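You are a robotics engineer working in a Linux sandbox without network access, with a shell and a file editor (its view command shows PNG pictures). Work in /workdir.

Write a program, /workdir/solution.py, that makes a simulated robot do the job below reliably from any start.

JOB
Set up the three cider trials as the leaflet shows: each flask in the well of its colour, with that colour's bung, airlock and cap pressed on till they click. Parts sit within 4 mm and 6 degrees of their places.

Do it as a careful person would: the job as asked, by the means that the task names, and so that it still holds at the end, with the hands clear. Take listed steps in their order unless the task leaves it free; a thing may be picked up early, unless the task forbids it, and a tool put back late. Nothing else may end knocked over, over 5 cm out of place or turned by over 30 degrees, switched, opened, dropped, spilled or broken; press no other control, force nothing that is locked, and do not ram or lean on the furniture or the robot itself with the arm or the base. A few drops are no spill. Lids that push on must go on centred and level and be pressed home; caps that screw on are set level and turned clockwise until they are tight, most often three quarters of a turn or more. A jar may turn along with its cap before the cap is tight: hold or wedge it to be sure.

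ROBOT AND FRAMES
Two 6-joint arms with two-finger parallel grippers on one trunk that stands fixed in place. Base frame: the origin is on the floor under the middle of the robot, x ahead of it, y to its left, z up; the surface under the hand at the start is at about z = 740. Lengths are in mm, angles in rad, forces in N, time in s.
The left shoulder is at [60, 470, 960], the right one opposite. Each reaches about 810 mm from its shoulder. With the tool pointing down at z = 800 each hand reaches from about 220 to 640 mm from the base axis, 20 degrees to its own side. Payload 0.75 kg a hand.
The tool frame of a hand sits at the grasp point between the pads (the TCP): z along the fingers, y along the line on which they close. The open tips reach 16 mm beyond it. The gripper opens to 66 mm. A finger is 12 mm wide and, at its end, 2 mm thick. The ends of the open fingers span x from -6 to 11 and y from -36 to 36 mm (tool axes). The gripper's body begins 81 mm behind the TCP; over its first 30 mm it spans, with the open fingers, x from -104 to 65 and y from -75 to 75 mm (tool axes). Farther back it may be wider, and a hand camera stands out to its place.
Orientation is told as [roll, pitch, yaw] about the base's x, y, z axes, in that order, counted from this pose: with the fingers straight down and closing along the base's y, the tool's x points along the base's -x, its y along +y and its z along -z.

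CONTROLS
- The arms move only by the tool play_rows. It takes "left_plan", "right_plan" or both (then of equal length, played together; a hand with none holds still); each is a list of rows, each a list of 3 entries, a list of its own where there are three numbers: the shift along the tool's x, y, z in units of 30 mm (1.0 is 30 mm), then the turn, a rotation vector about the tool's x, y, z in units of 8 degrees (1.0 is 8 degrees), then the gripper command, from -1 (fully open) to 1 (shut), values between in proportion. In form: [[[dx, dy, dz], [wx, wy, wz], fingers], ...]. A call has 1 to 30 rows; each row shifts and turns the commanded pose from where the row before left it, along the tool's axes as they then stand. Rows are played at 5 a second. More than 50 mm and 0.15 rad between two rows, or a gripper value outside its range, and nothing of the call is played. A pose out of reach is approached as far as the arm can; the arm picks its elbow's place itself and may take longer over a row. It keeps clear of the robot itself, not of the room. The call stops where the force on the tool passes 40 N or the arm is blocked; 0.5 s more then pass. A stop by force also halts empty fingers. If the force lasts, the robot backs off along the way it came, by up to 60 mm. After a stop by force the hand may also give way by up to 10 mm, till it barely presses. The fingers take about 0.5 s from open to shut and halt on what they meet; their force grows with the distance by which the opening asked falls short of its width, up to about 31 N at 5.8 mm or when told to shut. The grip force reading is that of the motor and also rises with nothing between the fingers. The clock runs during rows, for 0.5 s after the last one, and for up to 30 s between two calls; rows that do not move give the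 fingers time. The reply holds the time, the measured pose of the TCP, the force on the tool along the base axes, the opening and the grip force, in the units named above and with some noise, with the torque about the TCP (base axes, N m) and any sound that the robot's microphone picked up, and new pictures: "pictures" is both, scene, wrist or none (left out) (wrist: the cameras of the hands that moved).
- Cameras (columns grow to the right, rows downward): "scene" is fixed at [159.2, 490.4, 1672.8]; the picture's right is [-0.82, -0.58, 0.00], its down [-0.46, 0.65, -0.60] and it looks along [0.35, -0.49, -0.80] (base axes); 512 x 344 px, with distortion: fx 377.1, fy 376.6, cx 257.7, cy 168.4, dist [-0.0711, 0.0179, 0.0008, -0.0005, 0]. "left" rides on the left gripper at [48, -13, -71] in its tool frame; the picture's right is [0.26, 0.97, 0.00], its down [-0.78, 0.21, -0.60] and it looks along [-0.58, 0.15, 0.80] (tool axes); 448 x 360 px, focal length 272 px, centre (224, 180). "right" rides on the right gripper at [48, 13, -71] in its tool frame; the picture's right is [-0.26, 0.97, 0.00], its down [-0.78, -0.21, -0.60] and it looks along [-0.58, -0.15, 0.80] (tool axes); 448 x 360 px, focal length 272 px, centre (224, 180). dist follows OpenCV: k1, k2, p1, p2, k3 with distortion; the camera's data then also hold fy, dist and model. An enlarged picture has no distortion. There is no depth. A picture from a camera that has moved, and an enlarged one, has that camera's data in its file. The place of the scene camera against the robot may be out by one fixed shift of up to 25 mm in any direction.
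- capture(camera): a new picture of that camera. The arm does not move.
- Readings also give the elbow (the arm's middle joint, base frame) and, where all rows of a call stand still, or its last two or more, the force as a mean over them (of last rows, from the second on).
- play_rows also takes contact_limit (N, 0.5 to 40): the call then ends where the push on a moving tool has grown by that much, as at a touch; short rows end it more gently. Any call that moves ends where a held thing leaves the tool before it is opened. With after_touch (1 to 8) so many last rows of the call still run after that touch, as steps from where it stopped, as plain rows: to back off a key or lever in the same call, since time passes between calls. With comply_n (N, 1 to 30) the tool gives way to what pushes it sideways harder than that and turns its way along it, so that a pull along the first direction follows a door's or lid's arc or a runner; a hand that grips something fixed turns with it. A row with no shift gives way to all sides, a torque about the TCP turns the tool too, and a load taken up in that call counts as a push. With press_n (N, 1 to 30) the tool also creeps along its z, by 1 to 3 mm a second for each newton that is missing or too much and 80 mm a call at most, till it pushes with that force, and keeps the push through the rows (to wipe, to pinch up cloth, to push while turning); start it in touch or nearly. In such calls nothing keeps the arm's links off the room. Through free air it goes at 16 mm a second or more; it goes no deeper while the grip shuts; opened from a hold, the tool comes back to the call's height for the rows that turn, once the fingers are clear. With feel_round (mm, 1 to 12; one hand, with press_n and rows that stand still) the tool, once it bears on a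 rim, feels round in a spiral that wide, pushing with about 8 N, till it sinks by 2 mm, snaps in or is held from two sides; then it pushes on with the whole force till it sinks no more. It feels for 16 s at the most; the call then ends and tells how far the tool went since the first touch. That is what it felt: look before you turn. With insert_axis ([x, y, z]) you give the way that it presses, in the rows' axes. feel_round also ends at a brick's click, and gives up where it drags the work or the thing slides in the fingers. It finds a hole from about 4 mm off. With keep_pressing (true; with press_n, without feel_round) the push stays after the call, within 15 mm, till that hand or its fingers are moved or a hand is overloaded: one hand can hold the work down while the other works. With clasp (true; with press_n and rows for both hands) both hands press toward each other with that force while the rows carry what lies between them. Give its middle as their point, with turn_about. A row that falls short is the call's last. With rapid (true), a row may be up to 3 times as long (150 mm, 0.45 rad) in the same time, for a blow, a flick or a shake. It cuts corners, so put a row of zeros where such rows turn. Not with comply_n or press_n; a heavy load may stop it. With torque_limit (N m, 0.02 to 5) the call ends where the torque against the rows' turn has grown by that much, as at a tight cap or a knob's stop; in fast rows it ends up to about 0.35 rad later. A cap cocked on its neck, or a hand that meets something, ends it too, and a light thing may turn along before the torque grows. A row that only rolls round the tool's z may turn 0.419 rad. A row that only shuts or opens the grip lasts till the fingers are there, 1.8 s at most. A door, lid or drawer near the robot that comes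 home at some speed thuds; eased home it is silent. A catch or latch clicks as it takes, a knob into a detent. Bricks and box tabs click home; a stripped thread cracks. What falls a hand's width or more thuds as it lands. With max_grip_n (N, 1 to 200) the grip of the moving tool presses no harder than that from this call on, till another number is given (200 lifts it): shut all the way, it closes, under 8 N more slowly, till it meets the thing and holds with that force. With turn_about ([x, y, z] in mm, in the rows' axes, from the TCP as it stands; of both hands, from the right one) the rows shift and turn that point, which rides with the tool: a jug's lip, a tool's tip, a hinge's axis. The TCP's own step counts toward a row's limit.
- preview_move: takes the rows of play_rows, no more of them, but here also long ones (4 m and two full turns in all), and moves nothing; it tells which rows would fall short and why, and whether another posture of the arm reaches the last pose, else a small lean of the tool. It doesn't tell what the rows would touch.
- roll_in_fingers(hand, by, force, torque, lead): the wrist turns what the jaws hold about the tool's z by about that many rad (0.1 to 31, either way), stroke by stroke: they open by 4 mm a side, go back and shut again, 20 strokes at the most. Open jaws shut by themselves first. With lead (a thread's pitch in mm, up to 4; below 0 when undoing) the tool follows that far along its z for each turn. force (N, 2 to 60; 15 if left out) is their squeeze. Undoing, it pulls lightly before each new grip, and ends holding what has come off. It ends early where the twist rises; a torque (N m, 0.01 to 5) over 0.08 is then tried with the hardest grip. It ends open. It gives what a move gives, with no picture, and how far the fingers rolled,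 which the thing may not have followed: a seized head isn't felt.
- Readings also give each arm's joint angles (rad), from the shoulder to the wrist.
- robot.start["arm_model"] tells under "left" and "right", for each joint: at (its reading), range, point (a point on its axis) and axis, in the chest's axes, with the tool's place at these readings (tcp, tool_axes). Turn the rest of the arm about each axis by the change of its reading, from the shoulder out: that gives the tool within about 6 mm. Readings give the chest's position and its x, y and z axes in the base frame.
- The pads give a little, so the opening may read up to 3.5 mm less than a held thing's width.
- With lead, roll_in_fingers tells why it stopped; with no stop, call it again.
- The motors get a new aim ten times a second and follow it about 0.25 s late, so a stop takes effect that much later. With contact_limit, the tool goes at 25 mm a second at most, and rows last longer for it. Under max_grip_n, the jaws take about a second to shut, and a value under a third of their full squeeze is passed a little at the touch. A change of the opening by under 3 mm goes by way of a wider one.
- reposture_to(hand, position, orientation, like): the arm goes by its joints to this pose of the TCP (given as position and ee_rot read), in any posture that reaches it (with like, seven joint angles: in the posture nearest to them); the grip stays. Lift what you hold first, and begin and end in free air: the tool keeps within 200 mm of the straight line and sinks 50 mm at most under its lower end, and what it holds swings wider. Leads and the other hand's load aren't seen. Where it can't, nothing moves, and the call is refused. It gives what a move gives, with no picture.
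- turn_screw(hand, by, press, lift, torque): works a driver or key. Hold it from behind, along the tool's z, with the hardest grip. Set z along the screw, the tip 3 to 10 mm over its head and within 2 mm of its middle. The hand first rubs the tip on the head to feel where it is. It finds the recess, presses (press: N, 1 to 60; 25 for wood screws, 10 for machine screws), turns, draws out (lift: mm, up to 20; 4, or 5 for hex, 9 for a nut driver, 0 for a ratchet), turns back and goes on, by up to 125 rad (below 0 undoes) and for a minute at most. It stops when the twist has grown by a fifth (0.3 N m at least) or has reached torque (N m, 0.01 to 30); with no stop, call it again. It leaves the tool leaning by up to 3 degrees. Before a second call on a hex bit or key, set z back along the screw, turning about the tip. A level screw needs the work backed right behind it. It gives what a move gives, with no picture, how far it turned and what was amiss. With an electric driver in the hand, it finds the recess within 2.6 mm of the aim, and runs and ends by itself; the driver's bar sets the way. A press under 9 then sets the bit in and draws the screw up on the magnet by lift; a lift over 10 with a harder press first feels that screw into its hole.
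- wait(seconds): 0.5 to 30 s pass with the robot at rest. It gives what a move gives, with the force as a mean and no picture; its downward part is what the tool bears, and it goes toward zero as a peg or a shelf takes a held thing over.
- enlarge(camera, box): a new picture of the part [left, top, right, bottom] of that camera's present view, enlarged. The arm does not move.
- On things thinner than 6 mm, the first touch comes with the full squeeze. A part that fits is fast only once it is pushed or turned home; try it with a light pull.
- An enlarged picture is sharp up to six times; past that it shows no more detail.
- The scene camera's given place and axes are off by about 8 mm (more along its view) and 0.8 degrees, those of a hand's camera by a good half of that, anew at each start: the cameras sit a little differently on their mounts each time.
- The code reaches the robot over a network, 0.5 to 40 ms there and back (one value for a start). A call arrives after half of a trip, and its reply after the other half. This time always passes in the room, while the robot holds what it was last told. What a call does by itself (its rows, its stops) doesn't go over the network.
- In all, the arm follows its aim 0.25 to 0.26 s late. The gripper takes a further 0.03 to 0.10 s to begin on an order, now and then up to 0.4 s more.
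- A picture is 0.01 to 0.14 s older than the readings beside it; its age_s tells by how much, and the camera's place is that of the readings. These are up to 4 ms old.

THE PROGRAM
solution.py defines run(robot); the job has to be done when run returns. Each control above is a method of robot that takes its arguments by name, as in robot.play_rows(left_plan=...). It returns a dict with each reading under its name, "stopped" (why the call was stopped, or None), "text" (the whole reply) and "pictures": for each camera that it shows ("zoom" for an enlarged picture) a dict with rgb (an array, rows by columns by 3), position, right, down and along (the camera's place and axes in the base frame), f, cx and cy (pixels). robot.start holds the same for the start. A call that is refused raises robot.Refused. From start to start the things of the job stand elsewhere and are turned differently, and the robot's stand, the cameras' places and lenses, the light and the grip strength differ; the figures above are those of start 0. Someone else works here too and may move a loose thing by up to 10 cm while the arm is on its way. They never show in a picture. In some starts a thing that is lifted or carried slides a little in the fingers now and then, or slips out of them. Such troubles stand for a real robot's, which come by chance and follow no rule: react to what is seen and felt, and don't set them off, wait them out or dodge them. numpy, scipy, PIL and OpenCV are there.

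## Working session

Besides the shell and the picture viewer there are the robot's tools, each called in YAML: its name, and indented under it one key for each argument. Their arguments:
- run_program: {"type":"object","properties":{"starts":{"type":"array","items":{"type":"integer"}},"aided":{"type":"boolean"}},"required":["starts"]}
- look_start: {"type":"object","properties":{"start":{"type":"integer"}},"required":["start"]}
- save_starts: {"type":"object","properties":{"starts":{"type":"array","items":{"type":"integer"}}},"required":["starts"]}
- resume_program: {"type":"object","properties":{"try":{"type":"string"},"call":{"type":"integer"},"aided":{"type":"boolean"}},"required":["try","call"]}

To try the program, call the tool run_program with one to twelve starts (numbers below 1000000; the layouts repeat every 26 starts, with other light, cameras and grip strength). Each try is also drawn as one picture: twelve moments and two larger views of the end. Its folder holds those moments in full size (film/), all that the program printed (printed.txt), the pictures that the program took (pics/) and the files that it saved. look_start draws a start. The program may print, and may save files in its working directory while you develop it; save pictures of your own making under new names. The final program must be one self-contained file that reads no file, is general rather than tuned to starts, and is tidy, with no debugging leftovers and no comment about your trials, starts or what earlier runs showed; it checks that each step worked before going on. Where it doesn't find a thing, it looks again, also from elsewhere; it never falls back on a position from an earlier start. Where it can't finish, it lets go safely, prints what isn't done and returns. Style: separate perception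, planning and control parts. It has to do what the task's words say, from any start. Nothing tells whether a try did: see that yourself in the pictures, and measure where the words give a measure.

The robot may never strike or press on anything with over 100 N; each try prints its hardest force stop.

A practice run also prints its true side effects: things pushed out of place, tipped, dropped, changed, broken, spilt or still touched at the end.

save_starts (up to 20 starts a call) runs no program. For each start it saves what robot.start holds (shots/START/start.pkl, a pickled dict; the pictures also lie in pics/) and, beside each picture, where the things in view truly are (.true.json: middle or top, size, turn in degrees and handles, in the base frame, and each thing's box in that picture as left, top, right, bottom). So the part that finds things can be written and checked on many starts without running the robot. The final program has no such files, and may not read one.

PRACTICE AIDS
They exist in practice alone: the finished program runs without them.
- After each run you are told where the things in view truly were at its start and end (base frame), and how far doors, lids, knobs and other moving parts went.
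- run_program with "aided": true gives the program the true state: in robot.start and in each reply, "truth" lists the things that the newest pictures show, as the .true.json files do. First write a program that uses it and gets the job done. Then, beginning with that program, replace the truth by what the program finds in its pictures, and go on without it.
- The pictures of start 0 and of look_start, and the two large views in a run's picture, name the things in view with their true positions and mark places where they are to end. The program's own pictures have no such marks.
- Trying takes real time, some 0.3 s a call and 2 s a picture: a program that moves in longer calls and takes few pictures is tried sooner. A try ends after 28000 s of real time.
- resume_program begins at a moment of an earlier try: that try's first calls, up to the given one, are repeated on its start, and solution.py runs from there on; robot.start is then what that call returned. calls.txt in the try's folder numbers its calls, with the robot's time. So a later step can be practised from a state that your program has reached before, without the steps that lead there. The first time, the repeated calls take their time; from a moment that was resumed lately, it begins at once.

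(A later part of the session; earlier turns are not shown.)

```bash
cd /workdir && cat src/b_perception.py
```

```text
# ======================================================================================
# Perception
# ======================================================================================

class Lens:
    """How a camera's view maps to its picture."""

    def __init__(self, data):
        self.focal, self.centre = data["f"], np.array([data["cx"], data["cy"]])
        self.size = np.array(data["rgb"].shape[1::-1])

    def project(self, camera, points):
        local = (points - camera[:3, 3]) @ camera[:3, :3]
        return self.centre + self.focal * local[..., :2] / np.maximum(local[..., 2:], 1.0)

    def rays(self, camera, pixels):
        flat = (np.atleast_2d(pixels) - self.centre) / self.focal
        return np.column_stack([flat, np.ones(len(flat))]) @ camera[:3, :3].T

    def on_plane(self, camera, pixel, z):
        """Where the pixel's ray meets the level plane, or None."""
        ray = self.rays(camera, pixel)[0]
        length = (z - camera[2, 3]) / min(ray[2], -1e-6)
        return camera[:3, 3] + ray * length if 0 < length < 1200 else None

    def contains(self, pixels, border=3):
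        return np.all((pixels > border) & (pixels < self.size - border), axis=-1)


class Picture(Lens):
    """A hand camera's picture, with the arms' states when it was taken."""

    def __init__(self, hand, data, states):
        super().__init__(data)
        self.hand, self.states, self.rgb = hand, states, data["rgb"]

    def sort_colours(self, gains):
        """Makes a mask and a map of strength for each colour."""
        smooth = cv2.GaussianBlur((self.rgb * (gains / np.float32(255))).astype(np.float32), (0, 0), 0.6)
        hue, saturation, self.value = cv2.split(cv2.cvtColor(smooth, cv2.COLOR_RGB2HSV))
        r, g, b = cv2.split(smooth)
        masks = {"red": ((hue < 13) | (hue > 340)) & (saturation > 0.38),
                 "green": (hue > 80) & (hue < 165) & (saturation > 0.22),
                 "blue": (hue > 200) & (hue < 245) & (saturation > 0.36),
                 "wood": (hue > 18) & (hue < 44) & (saturation > 0.26)}
        self.masks = {colour: (mask & (self.value > 0.1)).astype(np.uint8) for colour, mask in masks.items()}
        self.strength = {"red": r - 2 * g + b, "green": 2 * g - r - b, "blue": b - (r + g) / 2, "wood": r - b}


def sample(image, pixels):
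    return ndimage.map_coordinates(image, [pixels[..., 1] - 0.5, pixels[..., 0] - 0.5],
                                   order=1, mode="nearest", output=np.float32)


def white_balance(images):
    """Gains that make the table grey."""
    pixels = np.vstack([image[::4, ::4].reshape(-1, 3) for image in images]).astype(np.float32)
    top = pixels.max(axis=1)
    grey = np.median(pixels[(np.ptp(pixels, axis=1) < 0.25 * top) & (top > 80) & (top < 245)], axis=0)
    return np.nan_to_num(grey.mean() / grey, nan=1.0)


def find_edges(mask, strength, pixels, normals, reach):
    """How far along each outward normal the mask ends, and whether it does so within reach."""
    steps = np.arange(-reach - 2, reach + 2.01, 0.5)
    lines = pixels[:, None] + normals[:, None] * steps[None, :, None]
    inside = sample(mask, lines) > 0.5
    leaves = (inside[:, :-1] & ~inside[:, 1:])[:, 4:-4]
    nearest = np.where(leaves, np.abs(steps[4:-5] + 0.25), np.inf).argmin(axis=1) + 4
    window = nearest[:, None] + np.arange(-4, 5)
    fall = np.take_along_axis(-np.diff(sample(strength, lines), axis=1), window, axis=1)
    weight = np.maximum(fall, 0) ** 2 + 1e-9
    return (weight * (steps[window] + 0.25)).sum(axis=1) / weight.sum(axis=1), leaves.any(axis=1)


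def polygon_normals(polygon):
    """Outward normals of a convex polygon's sides."""
    sides = np.roll(polygon, -1, axis=0) - polygon
    normals = np.column_stack([sides[:, 1], -sides[:, 0]])
    normals /= np.linalg.norm(normals, axis=1, keepdims=True) + 1e-9
    return normals * np.sign((normals * (polygon - polygon.mean(axis=0))).sum())


def hull_order(pixels):
    return cv2.convexHull(pixels.astype(np.float32), returnPoints=False)[:, 0]


def covered(hull_pixels, pixels, margin):
    """Which pixels lie within the margin of the convex hull of the others."""
    polygon = hull_pixels[hull_order(hull_pixels)]
    normals = polygon_normals(polygon)
    return (pixels @ normals.T - (polygon * normals).sum(axis=1)).max(axis=1) < margin


def silhouette(sections, project):
    """Points on the outline of a union of convex sections, with its normals in the picture."""
    images = [project(section) for section in sections]
    all_points, all_normals = [], []
    for section, image in zip(sections, images):
        order = hull_order(image)
        corners, polygon = section[order], image[order]
        lengths = np.linalg.norm(np.roll(polygon, -1, axis=0) - polygon, axis=1) + 1e-9
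        run = np.concatenate([[0], np.cumsum(lengths)])
        stations = np.linspace(0, run[-1], int(np.clip(run[-1] / 2, 16, 64)), endpoint=False)
        side = np.searchsorted(run, stations, "right") - 1
        share = ((stations - run[side]) / lengths[side])[:, None]
        points = corners[side] * (1 - share) + np.roll(corners, -1, axis=0)[side] * share
        free = np.ones(len(points), bool)
        for neighbour in images:
            if neighbour is not image:
                free &= ~covered(neighbour, project(points), 0.7)
        all_points.append(points[free])
        all_normals.append(polygon_normals(polygon)[side][free])
    return np.vstack(all_points), np.vstack(all_normals)


def ring_outline(project):
    """Both edges of a well's painted ring."""
    inner, outer = (circle(radius, 0, 40) for radius in RING_RADII)
    normals = [polygon_normals(project(edge)) for edge in (inner, outer)]
    normals = [n + np.roll(n, 1, axis=0) for n in normals]
    normals = np.vstack([-normals[0], normals[1]])
    return np.vstack([inner, outer]), normals / (np.linalg.norm(normals, axis=1, keepdims=True) + 1e-9)


def band_outline(project, eye):
    """The edges of that side of a flask's label which faces the eye."""
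    half = np.arccos(min(BAND_RADIUS / max(norm(eye[:2]), 1.0), 0.99))
    low, high = BAND_HEIGHTS

    def on_band(angle, z):
        angle, z = np.broadcast_arrays(azimuth_of(eye) + angle, z)
        return np.column_stack([BAND_RADIUS * np.cos(angle), BAND_RADIUS * np.sin(angle), z])

    arc, post = np.linspace(-0.85, 0.85, 24) * half, np.linspace(low + 3, high - 3, 7)
    edges = [(on_band(arc, z), on_band(arc + 0.02, z), on_band(arc, (low + high) / 2)) for z in (low, high)]
    edges += [(on_band(a, post), on_band(a, post + 1), on_band(a * 0.7, post)) for a in (-half, half)]
    points, ahead, inward = (np.vstack(part) for part in zip(*edges))
    along = project(ahead) - project(points)
    normals = np.column_stack([along[:, 1], -along[:, 0]]) / (np.linalg.norm(along, axis=1)[:, None] + 1e-9)
    return points, normals * np.sign((normals * (project(points) - project(inward))).sum(axis=1))[:, None]


@dataclass
class Scene:
    """What can keep a thing's outline from being seen: solids, and parts of its own colour."""
    solids: list
    same_colour: list = field(default_factory=list)


def outline(kind, pose, picture, camera, scene):
    """The outline of a thing's coloured parts: local points, normals, and which are in sight."""
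    def project(local):
        return picture.project(camera, transform(pose, local))

    eye = transform(inverse(pose), camera[:3, 3])
    if kind == "well":
        points, normals = ring_outline(project)
    elif kind == "flask":
        points, normals = band_outline(project, eye)
    else:
        points, normals = silhouette(SHAPES[kind].marks, project)
    pixels, placed = project(points), transform(pose, points)
    in_sight = picture.contains(pixels) & ((placed - camera[:3, 3]) @ camera[:3, 2] > 20)
    if kind == "airlock":
        in_sight &= ~SHAPES[kind].body[-1].hides(eye, points, 0.3)
    ray = placed.mean(axis=0) - camera[:3, 3]
    spread = np.linalg.norm(points - points.mean(axis=0), axis=1).max()
    for solid in scene.solids:
        towards = solid.centre - camera[:3, 3]
        if norm(towards - ray * np.clip(towards @ ray / (ray @ ray), 0, 1)) < solid.radius + spread + 2:
            in_sight &= ~solid.hides(camera[:3, 3], placed, 0.5)
    for mark in scene.same_colour:
        if np.all((mark - camera[:3, 3]) @ camera[:3, 2] > 20):
            in_sight &= ~covered(picture.project(camera, mark), pixels, 2.0)
    return points, normals, in_sight


def nudged(pose, change):
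    """The pose shifted in its parent's frame and tipped about its own x and y."""
    return make_pose(pose[:3, 3] + change[:3], pose[:3, :3] @ rotation([change[3], change[4], 0]))


@dataclass
class Sighting:
    """A shape fitted to a picture, with the edges that bear it out."""
    kind: str
    colour: str
    pose: np.ndarray
    points: np.ndarray
    normals: np.ndarray
    edges: np.ndarray
    scale: float
    swelling: float
    in_sight: float
    match: float
    vividness: float

    @property
    def convincing(self):
        return self.match > 0.8 and self.in_sight > 0.5 and abs(self.swelling) < 0.8 + 0.6 * self.scale

    @property
    def score(self):
        return self.match + 0.25 * self.in_sight + self.vividness


def fit_outline(kind, colour, guess, spread, reach, picture, camera, scene):
    """Moves the guess, within about its spread, till its outline lies on the picture's edges."""
    middle = transform(guess, SHAPES[kind].marks[-1].mean(axis=0))
    depth = (middle - camera[:3, 3]) @ camera[:3, 2]
    if depth < 40:
        return None
    scale = picture.focal / depth
    mask = picture.masks[colour]
    if kind in ("flask", "stand"):
        mask = cv2.morphologyEx(mask, cv2.MORPH_CLOSE, np.ones((int(2 * scale) * 2 + 3,) * 2, np.uint8))
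    tolerance = max(1.3, (1.6 if kind in ("flask", "stand") else 0.9) * scale)
    reaches = np.geomspace(max(reach * scale, 2 * tolerance), 1.5 * tolerance, 6)
    change, spread = np.zeros(6), np.append(spread, 0.6 + 0.3 * scale)
    for step, span in enumerate([*reaches, tolerance]):
        pose = nudged(guess, change)
        points, normals, in_sight = outline(kind, pose, picture, camera, scene)
        if in_sight.sum() < 8:
            return None
        points, normals = points[in_sight], normals[in_sight]
        pixels = picture.project(camera, transform(pose, points))
        offsets, found = find_edges(mask, picture.strength[colour], pixels + normals * change[5], normals, span)
        if found.sum() < 8:
            return None
        if step == len(reaches):
            break
        slopes = np.column_stack([
            ((picture.project(camera, transform(nudged(guess, change + d), points)) - pixels)
             * normals).sum(axis=1) / d.sum() for d in np.diag([0.1, 0.1, 0.1, 1e-3, 1e-3, 0])[:5]]
            + [np.ones(len(points))])
        weights = found / (1 + (offsets / (0.5 * span)) ** 2) * 24 / len(points) / (0.2 * span) ** 2
        normal = slopes.T @ (slopes * weights[:, None]) + np.diag(spread ** -2.0)
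        change += np.linalg.solve(normal, slopes.T @ (weights * offsets) - change / spread ** 2)
    found &= np.abs(offsets) < tolerance
    edges = pixels + normals * (offsets + change[5])[:, None]
    vividness = sample(picture.strength[colour], edges - normals * 2.5 * scale).mean()
    return Sighting(kind, colour, pose, points[found], normals[found], edges[found],
                    scale, change[5], in_sight.mean(), found.mean(), vividness)


def top_has_hole(sighting, picture, camera):
    """Whether the middle of a round part's top is darker than the rest of it; None if unclear."""
    height = SHAPES[sighting.kind].height
    if angle_between(sighting.pose[:3, 2], camera[:3, 3] - sighting.pose[:3, 3]) > 68 * DEG:
        return None
    middle, rim = (sample(picture.value, picture.project(camera, transform(sighting.pose, ring)))
                   for ring in (revolved([(1, height), (3, height)]), circle(11, height, 16)))
    return bool(np.percentile(middle, 25) < 0.8 * np.median(rim))


def resting_pose(kind, position, azimuth=0.0):
    axes = lying(azimuth) if kind in LYING_KINDS else np.eye(3)
    return make_pose([position[0], position[1], TABLE + REST_HEIGHT[kind]], axes)


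def is_lying(pose):
    return abs(pose[2, 2]) < 0.7


def resting_spread(pose, across, height, tilt):
    return np.array([across, across, height, tilt, 0.5 if is_lying(pose) else tilt])


def on_table(position):
    return all(low < value < high for value, (low, high) in zip(position, TABLE_AREA))


def template_guesses(kind, mask, picture, camera):
    """Places where the mask, seen from above, looks most like a well's ring or like the stand."""
    cell = 3.0
    xs, ys = (np.arange(low, high, cell) for low, high in TABLE_AREA)
    z = TABLE + REST_HEIGHT[kind] + (7 if kind == "stand" else 0)
    grid = np.stack(np.meshgrid(xs, ys, [z], indexing="ij"), axis=-1)[:, :, 0]
    pixels = picture.project(camera, grid)
    above = sample(mask, pixels) * picture.contains(pixels)
    u, v = np.mgrid[-36:37, -36:37] * cell
    guesses = []
    for azimuth in np.arange(0, np.pi, 10 * DEG) if kind == "stand" else [0.0]:
        if kind == "stand":
            c, s = np.cos(azimuth), np.sin(azimuth)
            beyond = np.maximum(np.abs(u * c + v * s) - 85, np.abs(v * c - u * s) - 26)
        else:
            beyond = np.abs(np.hypot(u, v) - np.mean(RING_RADII)) - 4
        core, surround = beyond < 0, (beyond > 6) & (beyond < 18)
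        response = cv2.filter2D(above, -1, (core / core.sum() - surround / surround.sum()).astype(np.float32))
        i, j = np.unravel_index(response.argmax(), response.shape)
        guesses.append((response[i, j], resting_pose(kind, (xs[i], ys[j]), azimuth)))
    strength, pose = max(guesses, key=lambda guess: guess[0])
    return [pose] if strength > (0.5 if kind == "stand" else 0.15) else []


def blob_guesses(kind, mask, picture, camera):
    """Poses on the table in which a thing of this kind could explain a patch of the mask."""
    middle = {"flask": np.mean(BAND_HEIGHTS), "bung": 22, "airlock": 16, "cap": 11}[kind]
    least, most = {"flask": (200, 4000), "bung": (350, 3000), "airlock": (70, 2500), "cap": (350, 3000)}[kind]
    if kind == "flask":
        mask = cv2.morphologyEx(mask, cv2.MORPH_CLOSE, np.ones((5, 5), np.uint8))
    count, labels, stats, centroids = cv2.connectedComponentsWithStats(mask)
    guesses = []
    for label in np.nonzero(stats[1:, cv2.CC_STAT_AREA] >= 20)[0] + 1:
        spot = picture.on_plane(camera, centroids[label] + 0.5, TABLE + middle)
        if spot is None or not on_table(spot):
            continue
        scale = picture.focal / ((spot - camera[:3, 3]) @ camera[:3, 2])
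        area = stats[label, cv2.CC_STAT_AREA] / scale ** 2
        if not least < area < most:
            continue
        if kind == "flask":
            away = turn_z(azimuth_of(spot - camera[:3, 3]))
            guesses += [resting_pose(kind, spot + away @ [28, side, 0]) for side in (0, -15, 15)]
            continue
        depth = cv2.distanceTransform((labels == label).astype(np.uint8), cv2.DIST_L2, 5) / scale
        for _ in range(3):
            row, column = np.unravel_index(depth.argmax(), depth.shape)
            spot = picture.on_plane(camera, [column + 0.5, row + 0.5], TABLE + middle)
            if spot is None or depth.max() < (3 if kind == "airlock" else 9):
                break
            if kind != "airlock":
                guesses.append(resting_pose(kind, spot))
            elif depth.max() < 13:
                guesses += [resting_pose(kind, spot - 21 * lying(azimuth)[:, 2], azimuth)
                            for azimuth in np.arange(8) * np.pi / 4]
                guesses.append(make_pose(picture.on_plane(camera, [column, row], TABLE + 22) - 18 * UP))
            cv2.circle(depth, (int(column), int(row)), int(max(24, 1.6 * depth.max()) * scale), 0, -1)
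    return guesses


def finger_edges(darkest, picture, mount, reach):
    """Outline points of the open fingertips in the tool frame, their normals and their edges."""
    points, normals = [], []
    for frame in finger_frames(picture.states[picture.hand].opening):
        tip, tip_normals = silhouette([transform(frame, FINGER_END)], lambda p: picture.project(mount, p))
        near_end = tip[:, 2] > -14
        points.append(tip[near_end])
        normals.append(tip_normals[near_end])
    points, normals = np.vstack(points), np.vstack(normals)
    pixels = picture.project(mount, points)
    level = cv2.threshold((darkest * 255).clip(0, 255).astype(np.uint8), 0, 255, cv2.THRESH_OTSU)[0] / 255
    offsets, found = find_edges((darkest < level).astype(np.uint8), -darkest, pixels, normals, reach)
    found &= picture.contains(pixels)
    return points[found], normals[found], (pixels + normals * offsets[:, None])[found]




def triangulate(shots):
    """Points in space from the features that pairs of pictures share; shots are (picture, camera)."""
    sift, matcher = cv2.SIFT_create(), cv2.BFMatcher()
    features = []
    for picture, camera in shots:
        keys, descriptors = sift.detectAndCompute(cv2.cvtColor(picture.rgb, cv2.COLOR_RGB2GRAY), None)
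        if len(keys) > 10:
            rays = picture.rays(camera, np.array([key.pt for key in keys]) + 0.5)
            features.append((camera[:3, 3], rays / np.linalg.norm(rays, axis=1, keepdims=True), descriptors))
    points = []
    for (eye_a, rays_a, seen_a), (eye_b, rays_b, seen_b) in itertools.combinations(features, 2):
        for best, second in matcher.knnMatch(seen_a, seen_b, k=2):
            a, b = rays_a[best.queryIdx], rays_b[best.trainIdx]
            if best.distance < 0.8 * second.distance and a @ b < np.cos(8 * DEG):
                lengths = np.linalg.solve([[1, -a @ b], [a @ b, -1]], [(eye_b - eye_a) @ a, (eye_b - eye_a) @ b])
                ends = eye_a + a * lengths[0], eye_b + b * lengths[1]
                if lengths.min() > 120 and norm(ends[0] - ends[1]) < 5:
                    points.append(np.mean(ends, axis=0))
    return np.reshape(points, (-1, 3))


def find_leaflet(points):
    """The leaning sheet on which most of the raised points lie, as a solid, or None."""
    points = points[(points[:, 2] > TABLE + 15) & (points[:, 2] < TABLE + LEAFLET_HEIGHT)]
    if len(points) < 15:
        return None
    fits = []
    for yaw in np.arange(-35, 35.1, 0.5) * DEG:
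        local = points @ turn_z(yaw)
        feet = local[:, 0] - (local[:, 2] - TABLE) * np.tan(LEAFLET_LEAN)
        votes = np.exp(-0.5 * ((feet[:, None] - feet) / 4) ** 2)
        on_sheet = votes[votes.sum(axis=1).argmax()] > 0.2
        fits.append((votes.sum(axis=1).max(), yaw, np.median(feet[on_sheet]), local[on_sheet, 1]))
    strength, yaw, foot, along = max(fits, key=lambda fit: fit[0])
    if strength < 12:
        return None
    within = (along > along[:, None] - 5) & (along < along[:, None] + LEAFLET_WIDTH - 15)
    first, last = np.percentile(along[within[within.sum(axis=1).argmax()]], [2, 98])
    sides = (min(last + 15 - LEAFLET_WIDTH, first - 15), max(first - 15 + LEAFLET_WIDTH, last + 15))
    top = box((foot + LEAFLET_HEIGHT * np.tan(LEAFLET_LEAN),), sides, (TABLE + LEAFLET_HEIGHT,))
    return Solid(np.vstack([box((foot, foot + LEAFLET_DEPTH), sides, (TABLE,)), top]) @ turn_z(yaw).T)
```

```bash
cd /workdir && cat src/c_world.py
```

```text
class Filter:
    """An iterated Kalman filter over blocks of numbers."""

    def __init__(self):
        self.x, self.cov = np.zeros(0), np.zeros((0, 0))

    def add(self, spread):
        block = np.arange(len(self.x), len(self.x) + len(spread))
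        self.x = np.pad(self.x, (0, len(spread)))
        self.cov = np.pad(self.cov, (0, len(spread)))
        self.fade(block, 0.0, spread)
        return block

    def fade(self, block, keep, spread):
        """Keeps that share of what is known of a block and lets the rest start anew."""
        self.x[block] *= keep
        self.cov[block] *= keep
        self.cov[:, block] *= keep
        self.cov[block, block] += (1 - keep ** 2) * np.square(spread)

    def slopes(self, function, active, x):
        value = function(x)
        columns = []
        for index in active:
            moved = x.copy()
            moved[index] += 1e-4
            columns.append((function(moved) - value) / 1e-4)
        return value, np.column_stack(columns)

    def derive(self, block, function, active, spread):
        """Makes a block a function of the active numbers, plus fresh noise."""
        value, slopes = self.slopes(function, active, self.x)
        step = np.eye(len(self.x))
        step[block] = 0
        step[np.ix_(block, active)] = slopes
        self.x[block] = value
        self.cov = step @ self.cov @ step.T
        self.cov[block, block] += np.square(spread)

    def update(self, residuals, active, gate=np.inf):
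        """Takes in whitened residuals unless they contradict what is known by more than the gate."""
        prior = self.cov[np.ix_(active, active)]
        weight = np.linalg.inv(prior)
        change, x = np.zeros(len(active)), self.x.copy()
        for _ in range(3):
            value, slopes = self.slopes(residuals, active, x)
            posterior = np.linalg.inv(weight + slopes.T @ slopes)
            change = posterior @ slopes.T @ (slopes @ change - value)
            x[active] = self.x[active] + change
        if change @ weight @ change > gate:
            return False
        gain = self.cov[:, active] @ weight
        self.x += gain @ change
        self.cov += gain @ (posterior - prior) @ gain.T
        self.cov = (self.cov + self.cov.T) / 2
        return True


@dataclass
class ArmState:
    """What an arm's motors read, and the mass that it carries."""
    q: np.ndarray
    opening: float
    torques: np.ndarray


class ArmModel:
    """Where a hand and its camera truly are, given the readings and the filter's numbers."""

    DRIFT = np.array([1.3, 1.3, 1.3, 0.25 * DEG, 0.25 * DEG, 0.25 * DEG])

    def __init__(self, kinematics, lens, mount, estimate):
        self.kinematics, self.lens, self.nominal_mount, self.estimate = kinematics, lens, mount, estimate
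        self.gains = np.ones(3)
        self.offsets = estimate.add(np.array([0.6, 0.6, 0.8, 2.5, 2.5, 2.5]) * DEG)
        self.flex = estimate.add([1e-5, 0.002, 0.002, 0.012, 0.012, 1e-5])
        self.drift = estimate.add(self.DRIFT)
        self.fingers = estimate.add([1.0, 1.0, 1.0])
        self.mounting = estimate.add([4, 4, 4, 0.4 * DEG, 0.4 * DEG, 0.4 * DEG])
        self.numbers = np.arange(self.offsets[0], self.mounting[-1] + 1)
        self.state = None

    def take(self, state):
        """Takes a new reading; the part of the error that no joint explains fades with travel."""
        if self.state is not None:
            travel = np.abs(state.q - self.state.q).sum() / 1.2
            travel += np.abs(state.torques - self.state.torques).sum() / 8
            self.estimate.fade(self.drift, np.exp(-travel), self.DRIFT)
        self.state = state

    def tool(self, x=None):
        x, state = self.estimate.x if x is None else x, self.state
        pose = self.kinematics.forward(state.q + x[self.offsets] + x[self.flex] * state.torques)
        drift = x[self.drift]
        return make_pose(transform(pose, x[self.fingers]) + drift[:3], rotation(drift[3:]) @ pose[:3, :3])

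    def mount(self, x=None):
        change = (self.estimate.x if x is None else x)[self.mounting]
        return make_pose(self.nominal_mount[:3, 3] + change[:3], rotation(change[3:]) @ self.nominal_mount[:3, :3])

    def camera(self, x=None):
        return self.tool(x) @ self.mount(x)

    def posture(self, tools):
        """True postures for the poses; NaN where the arm should not go."""
        q = self.kinematics.solve(tools)
        return np.where(self.kinematics.allows(q - self.estimate.x[self.offsets])[..., None], q, np.nan)

    def reading_for(self, tool, load):
        """The joint readings with which the hand will truly be at the pose."""
        x = self.estimate.x
        axes = rotation(-x[self.drift][3:]) @ tool[:3, :3]
        q = self.kinematics.solve(make_pose(tool[:3, 3] - x[self.drift][:3] - axes @ x[self.fingers], axes))
        return q - x[self.offsets] - x[self.flex] * self.kinematics.gravity(q, load)


@dataclass(eq=False)
class Thing:
    """A thing of the job. Its place is None (unknown), "table", "stack" or the hand that holds it."""
    kind: str
    colour: str
    numbers: np.ndarray
    base: np.ndarray = None
    place: str = None
    last_seen: np.ndarray = None
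    trust: int = 0
    clicked: bool = False

    @property
    def shape(self):
        return SHAPES[self.kind]

    def __str__(self):
        return f"{self.colour} {self.kind}"


class World:
    """All that is known of the arms and the things, kept up to date from the pictures."""

    SEAT = {"flask": -WELL_DEPTH, "bung": 115.0, "airlock": 15.0, "cap": 66.0}

    def __init__(self, start):
        self.estimate = Filter()
        self.arms = {}
        for hand in HANDS:
            kinematics = Kinematics(start["arm_model"][hand], np.array(start["chest position"]))
            data = start["pictures"][hand]
            axes = Rotation.from_matrix(np.column_stack([data["right"], data["down"], data["along"]]))
            mount = inverse(read_pose(start, hand)) @ make_pose(data["position"], axes.as_matrix())
            self.arms[hand] = ArmModel(kinematics, Lens(data), mount, self.estimate)
        names = [(kind, colour) for kind in ("well",) + STACK for colour in COLOURS] + [("stand", "wood")]
        self.things = {name: Thing(*name, self.estimate.add(np.ones(5))) for name in names}
        self.leaflet = None

    # ---- where things are

    def known(self, *kinds):
        return [t for t in self.things.values() if t.place and (not kinds or t.kind in kinds)]

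    def held_by(self, hand):
        return next((t for t in self.things.values() if t.place == hand), None)

    def load(self, hand):
        held = self.held_by(hand)
        return held.shape.mass if held else 0.0

    def support(self, thing):
        """The thing on which this one is to sit."""
        return self.things[(("well",) + STACK)[STACK.index(thing.kind)], thing.colour]

    def local_pose(self, thing, x=None):
        return nudged(thing.base, (self.estimate.x if x is None else x)[thing.numbers])

    def pose(self, thing, x=None):
        local = self.local_pose(thing, x)
        return self.arms[thing.place].tool(x) @ local if thing.place in HANDS else local

    def numbers(self, thing):
        arm = self.arms[thing.place].numbers if thing.place in HANDS else []
        return np.concatenate([thing.numbers, arm]).astype(int)

    def seat(self, thing):
        """The pose of the thing when it is home; what is not yet stacked is taken as upright."""
        below = self.support(thing)
        under = self.pose(below) if below.kind == "well" or below.place == "stack" else self.seat(below)
        return make_pose(transform(under, UP * self.SEAT[thing.kind]), under[:3, :3])

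    def mark_centre(self, thing):
        return transform(self.pose(thing), thing.shape.marks[-1].mean(axis=0))

    def solids_of(self, thing, pose=None):
        pose = self.pose(thing) if pose is None else pose
        return [solid.at(pose) for solid in thing.shape.body]

    def rack(self):
        wells = [self.pose(well)[:3, 3] for well in self.known("well")]
        if len(wells) < 2:
            return []
        axes = turn_z(azimuth_of(wells[-1] - wells[-2]))
        sides = (-RACK_REACH, RACK_REACH)
        around = box(sides, sides, (-RACK_HEIGHT, -1.5)) @ axes.T
        return [Solid(np.vstack([well * [1, 1, 0] + (TABLE + RACK_HEIGHT) * UP + around for well in wells]))]

    def furniture(self):
        return self.rack() + ([self.leaflet] if self.leaflet else [])

    def arm_solids(self, hand):
        arm = self.arms[hand]
        return (finger_solids(arm.tool(), arm.state.opening) + [solid.at(arm.tool()) for solid in HAND_BODY]
                + [arm.kinematics.forearm_solid(arm.state.q)])

    def scene_for(self, thing, hand, tool=None):
        """What may hide the thing from a hand's camera."""
        arm = self.arms[hand]
        solids = self.furniture() + self.arm_solids(other(hand))
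        solids += finger_solids(arm.tool() if tool is None else tool, arm.state.opening)
        marks = []
        for neighbour in self.known():
            if neighbour is not thing:
                solids += self.solids_of(neighbour)
                if neighbour.colour == thing.colour and neighbour.kind not in ("well", "flask"):
                    marks += [transform(self.pose(neighbour), mark) for mark in neighbour.shape.marks]
        return Scene(solids, marks)

    # ---- changes of place

    def carry_over(self, thing, place, source, active, spread):
        """Gives the thing the source's pose, and an uncertainty that follows the source's."""
        base = source(self.estimate.x)

        def change(x):
            after = source(x)
            return np.concatenate([after[:3, 3] - base[:3, 3], rotation_vector(inverse(base) @ after)[:2]])

        self.estimate.derive(thing.numbers, change, active, spread)
        thing.place, thing.base = place, base

    def loosen(self, thing, spread):
        self.estimate.cov[thing.numbers, thing.numbers] += np.square(spread)

    def grasped(self, thing, hand):
        """The fingers have shut on the thing: they centre it and set its axis square to them."""
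        arm = self.arms[hand]
        before = inverse(arm.tool()) @ self.pose(thing)
        spin = make_pose(axes=turn_z(np.arctan2(-before[1, 0], before[1, 1])))
        self.carry_over(thing, hand, lambda x: inverse(arm.tool(x)) @ self.pose(thing, x) @ spin,
                        np.union1d(arm.numbers, thing.numbers), [0.7, 10, 0.7, 0.3, 1.5 * DEG])
        self.estimate.update(lambda x: self.local_pose(thing, x)[1, 2:] / [0.6 * DEG, 0.4], thing.numbers)

    def released(self, thing, place):
        """The thing has been let go of where the hand held it, on the table or on its stack."""
        pose = self.pose(thing)
        spin = make_pose(axes=turn_z(np.arctan2(-pose[2, 0], pose[2, 1]) if is_lying(pose) else 0.0))
        self.carry_over(thing, place, lambda x: self.pose(thing, x) @ spin, self.numbers(thing),
                        [2, 2, 3, 3 * DEG, 3 * DEG])
        if place == "table" or thing.kind == "flask":
            height = TABLE + REST_HEIGHT[thing.kind] if place == "table" else self.seat(thing)[2, 3]
            tipping = [2] if is_lying(pose) else [0, 1]
            self.estimate.update(lambda x: np.append(self.pose(thing, x)[2, tipping] / (0.3 * DEG),
                                                     (self.pose(thing, x)[2, 3] - height) / 0.6), thing.numbers)

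    def lost(self, thing):
        thing.last_seen, thing.place, thing.clicked = self.pose(thing)[:3, 3], None, False
        thing.last_seen[2] = TABLE

    # ---- pictures

    @contextlib.contextmanager
    def looking_back(self):
        """Lets the arms be put where they were for earlier pictures, and brings them back after."""
        now = {hand: arm.state for hand, arm in self.arms.items()}
        yield
        self.recall(now)

    def recall(self, states):
        for hand, state in states.items():
            self.arms[hand].take(state)

    def review(self, pictures, things=None):
        with self.looking_back():
            for picture in pictures:
                self.recall(picture.states)
                self.observe(picture, things)

    def calibrate_camera(self, pictures):
        """Finds a camera's colour cast, and its place on the hand from the fingers, which stay dark."""
        first, arm = pictures[0], self.arms[pictures[0].hand]
        arm.gains = white_balance([picture.rgb for picture in pictures])
        darkest = cv2.GaussianBlur(np.max([p.rgb for p in pictures], axis=(0, 3)) / np.float32(255), (0, 0), 0.6)
        before = self.estimate.x.copy(), self.estimate.cov.copy()
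        for reach in (40, 30, 20, 12, 8, 5, 3, 2):
            points, normals, edges = finger_edges(darkest, first, arm.mount(), reach)
            self.estimate.x, self.estimate.cov = before[0].copy(), before[1].copy()
            self.estimate.update(
                lambda x: ((first.project(arm.mount(x), points) - edges) * normals).sum(axis=1) / (0.3 * reach),
                arm.mounting)

    def locate_leaflet(self, pictures):
        shots = []
        with self.looking_back():
            for picture in pictures:
                self.recall(picture.states)
                shots.append((picture, self.arms[picture.hand].camera()))
        self.leaflet = find_leaflet(triangulate(shots))

    def fuse(self, thing, sighting, picture, gate):
        """Takes a sighting into the filter. An outline's errors are far from independent."""
        arm, count = self.arms[picture.hand], len(sighting.points)
        noise = np.hypot(0.5, 0.25 * sighting.scale) * np.sqrt(max(count / 12, 1))
        swelling = np.hypot(0.4, 0.25 * sighting.scale)
        common = 1 - 1 / np.sqrt(1 + count * (swelling / noise) ** 2)
        turn = self.pose(thing)[:3, :3].T @ sighting.pose[:3, :3]
        points = sighting.points @ (shortest_turn(turn[:, 2], UP) @ turn).T

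        def residuals(x):
            pixels = picture.project(arm.camera(x), transform(self.pose(thing, x), points))
            off = ((pixels - sighting.edges) * sighting.normals).sum(axis=1)
            return (off - common * off.mean()) / noise

        return self.estimate.update(residuals, np.union1d(arm.numbers, self.numbers(thing)), gate)

    def spread_in(self, thing, picture):
        """How far the thing may be from where the picture's camera expects it."""
        arm, pose = self.arms[picture.hand], self.pose(thing)
        camera = arm.camera()

        def change(x):
            seen = camera @ inverse(arm.camera(x)) @ self.pose(thing, x)
            return np.concatenate([seen[:3, 3] - pose[:3, 3], rotation_vector(inverse(pose) @ seen)[:2]])

        active = np.union1d(arm.numbers, self.numbers(thing))
        slopes = self.estimate.slopes(change, active, self.estimate.x)[1]
        return np.sqrt(np.diag(slopes @ self.estimate.cov[np.ix_(active, active)] @ slopes.T))

    def share_in_sight(self, thing, hand, tool=None, lens=None):
        """How much of a thing's outline a hand's camera should see."""
        arm = self.arms[hand]
        camera = (arm.tool() if tool is None else tool) @ arm.mount()
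        scene = self.scene_for(thing, hand, tool)
        return outline(thing.kind, self.pose(thing), lens or arm.lens, camera, scene)[2].mean()

    def track(self, thing, picture):
        """The thing's outline near where it should be, or None."""
        spread = 1.5 * self.spread_in(thing, picture) + [1, 1, 1, 0.01, 0.01]
        sighting = fit_outline(thing.kind, thing.colour, self.pose(thing), spread, np.clip(2 * spread[:3].max(), 4, 20),
                               picture, self.arms[picture.hand].camera(), self.scene_for(thing, picture.hand))
        return sighting if sighting and sighting.match > 0.7 and sighting.in_sight > 0.25 else None

    def fits_in(self, thing, pose):
        """Whether a thing could lie there without cutting into anything that is as sure to be there."""
        if thing.kind == "well":
            return on_table(pose[:3, 3])
        skin = transform(pose, thing.shape.skin)
        neighbours = self.known("flask") if thing.kind == "flask" else self.known()
        solids = self.furniture() + [solid for neighbour in neighbours if neighbour is not thing
                                     for solid in self.solids_of(neighbour)]
        return on_table(pose[:3, 3]) and all(solid.distance(skin).min() > -7 for solid in solids)

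    def candidates(self, thing, picture):
        """Sightings, good or poor, of what may be the thing anywhere on the table; the best first."""
        arm = self.arms[picture.hand]
        camera, scene = arm.camera(), self.scene_for(thing, picture.hand)
        mask = picture.masks[thing.colour].copy()
        for mark in scene.same_colour + (
                [solid.corners for solid in self.rack()] if thing.kind == "stand" else []):
            if np.all((mark - camera[:3, 3]) @ camera[:3, 2] > 20):
                corners = picture.project(camera, mark)
                cv2.fillConvexPoly(mask, corners[hull_order(corners)].astype(np.int32), 0)
        guesses = template_guesses if thing.kind in ("well", "stand") else blob_guesses
        doubt = 3 if thing.kind == "well" else 1
        reach = {"flask": 20, "stand": 14, "airlock": 7}.get(thing.kind, 10)
        sightings = []
        for guess in guesses(thing.kind, mask, picture, camera):
            spread = resting_spread(guess, 20, 4 * doubt, 1.5 * DEG * doubt)
            sighting = fit_outline(thing.kind, thing.colour, guess, spread, reach, picture, camera, scene)
            if not sighting or not self.fits_in(thing, sighting.pose):
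                continue
            if thing.kind in ("bung", "cap") and top_has_hole(sighting, picture, camera) is (thing.kind == "cap"):
                continue
            sightings.append(sighting)
        return sorted(sightings, key=lambda sighting: -sighting.score)

    def discover(self, thing, sighting, picture):
        """Takes a thing as resting on the table where it was sighted."""
        if thing.place == "table" and angle_between(sighting.pose[:3, 2], self.pose(thing)[:3, 2]) < 0.3:
            if self.fuse(thing, sighting, picture, gate=25):
                return True
        thing.place, thing.base = "table", resting_pose(thing.kind, sighting.pose[:3, 3], azimuth_of(sighting.pose[:3, 2]))
        height, tilt = (1.0, 2 * DEG) if thing.kind == "airlock" else (0.4, 0.2 * DEG)
        if is_lying(thing.base) != is_lying(sighting.pose):
            thing.base, height = make_pose(sighting.pose[:3, 3]), 5.0
        self.estimate.fade(thing.numbers, 0.0, resting_spread(thing.base, 30, height, tilt))
        if not self.fuse(thing, sighting, picture, gate=40):
            self.lost(thing)
            return False
        thing.trust = 0
        for neighbour in self.known(*STACK[1:]) if thing.kind == "flask" else ():
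            if neighbour.place == "table" and not self.fits_in(neighbour, self.pose(neighbour)):
                self.lost(neighbour)
        return True

    def observe(self, picture, things=None):
        """Updates what the picture shows; tells for each thing if it was seen, missing or out of sight (None)."""
        picture.sort_colours(self.arms[picture.hand].gains)
        things = list(self.things.values()) if things is None else things
        result, doubtful = dict.fromkeys(things), [thing for thing in things if not thing.place]
        for thing in [thing for thing in things if thing.place]:
            expected = self.share_in_sight(thing, picture.hand, lens=picture)
            if expected < 0.3:
                continue
            sighting = self.track(thing, picture)
            if sighting and self.fuse(thing, sighting, picture, gate=40):
                result[thing] = True
            elif expected > 0.6:
                result[thing] = False
                if thing.place == "table":
                    doubtful.append(thing)
        for thing in doubtful:
            found = next((sighting for sighting in self.candidates(thing, picture) if sighting.convincing), None)
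            if found:
                result[thing] = self.discover(thing, found, picture)
        for thing, seen in result.items():
            if seen is not None and thing.place:
                thing.trust = min(thing.trust + (1 if seen else -1), 3)
                if thing.trust <= 0 and thing.place == "table":
                    self.lost(thing)
        return result


def read_pose(reply, hand):
    axes = Rotation.from_euler("xyz", reply[f"{hand}_ee_rot"]).as_matrix() @ FINGERS_DOWN
    return make_pose(reply[f"{hand}_position"], axes)
```

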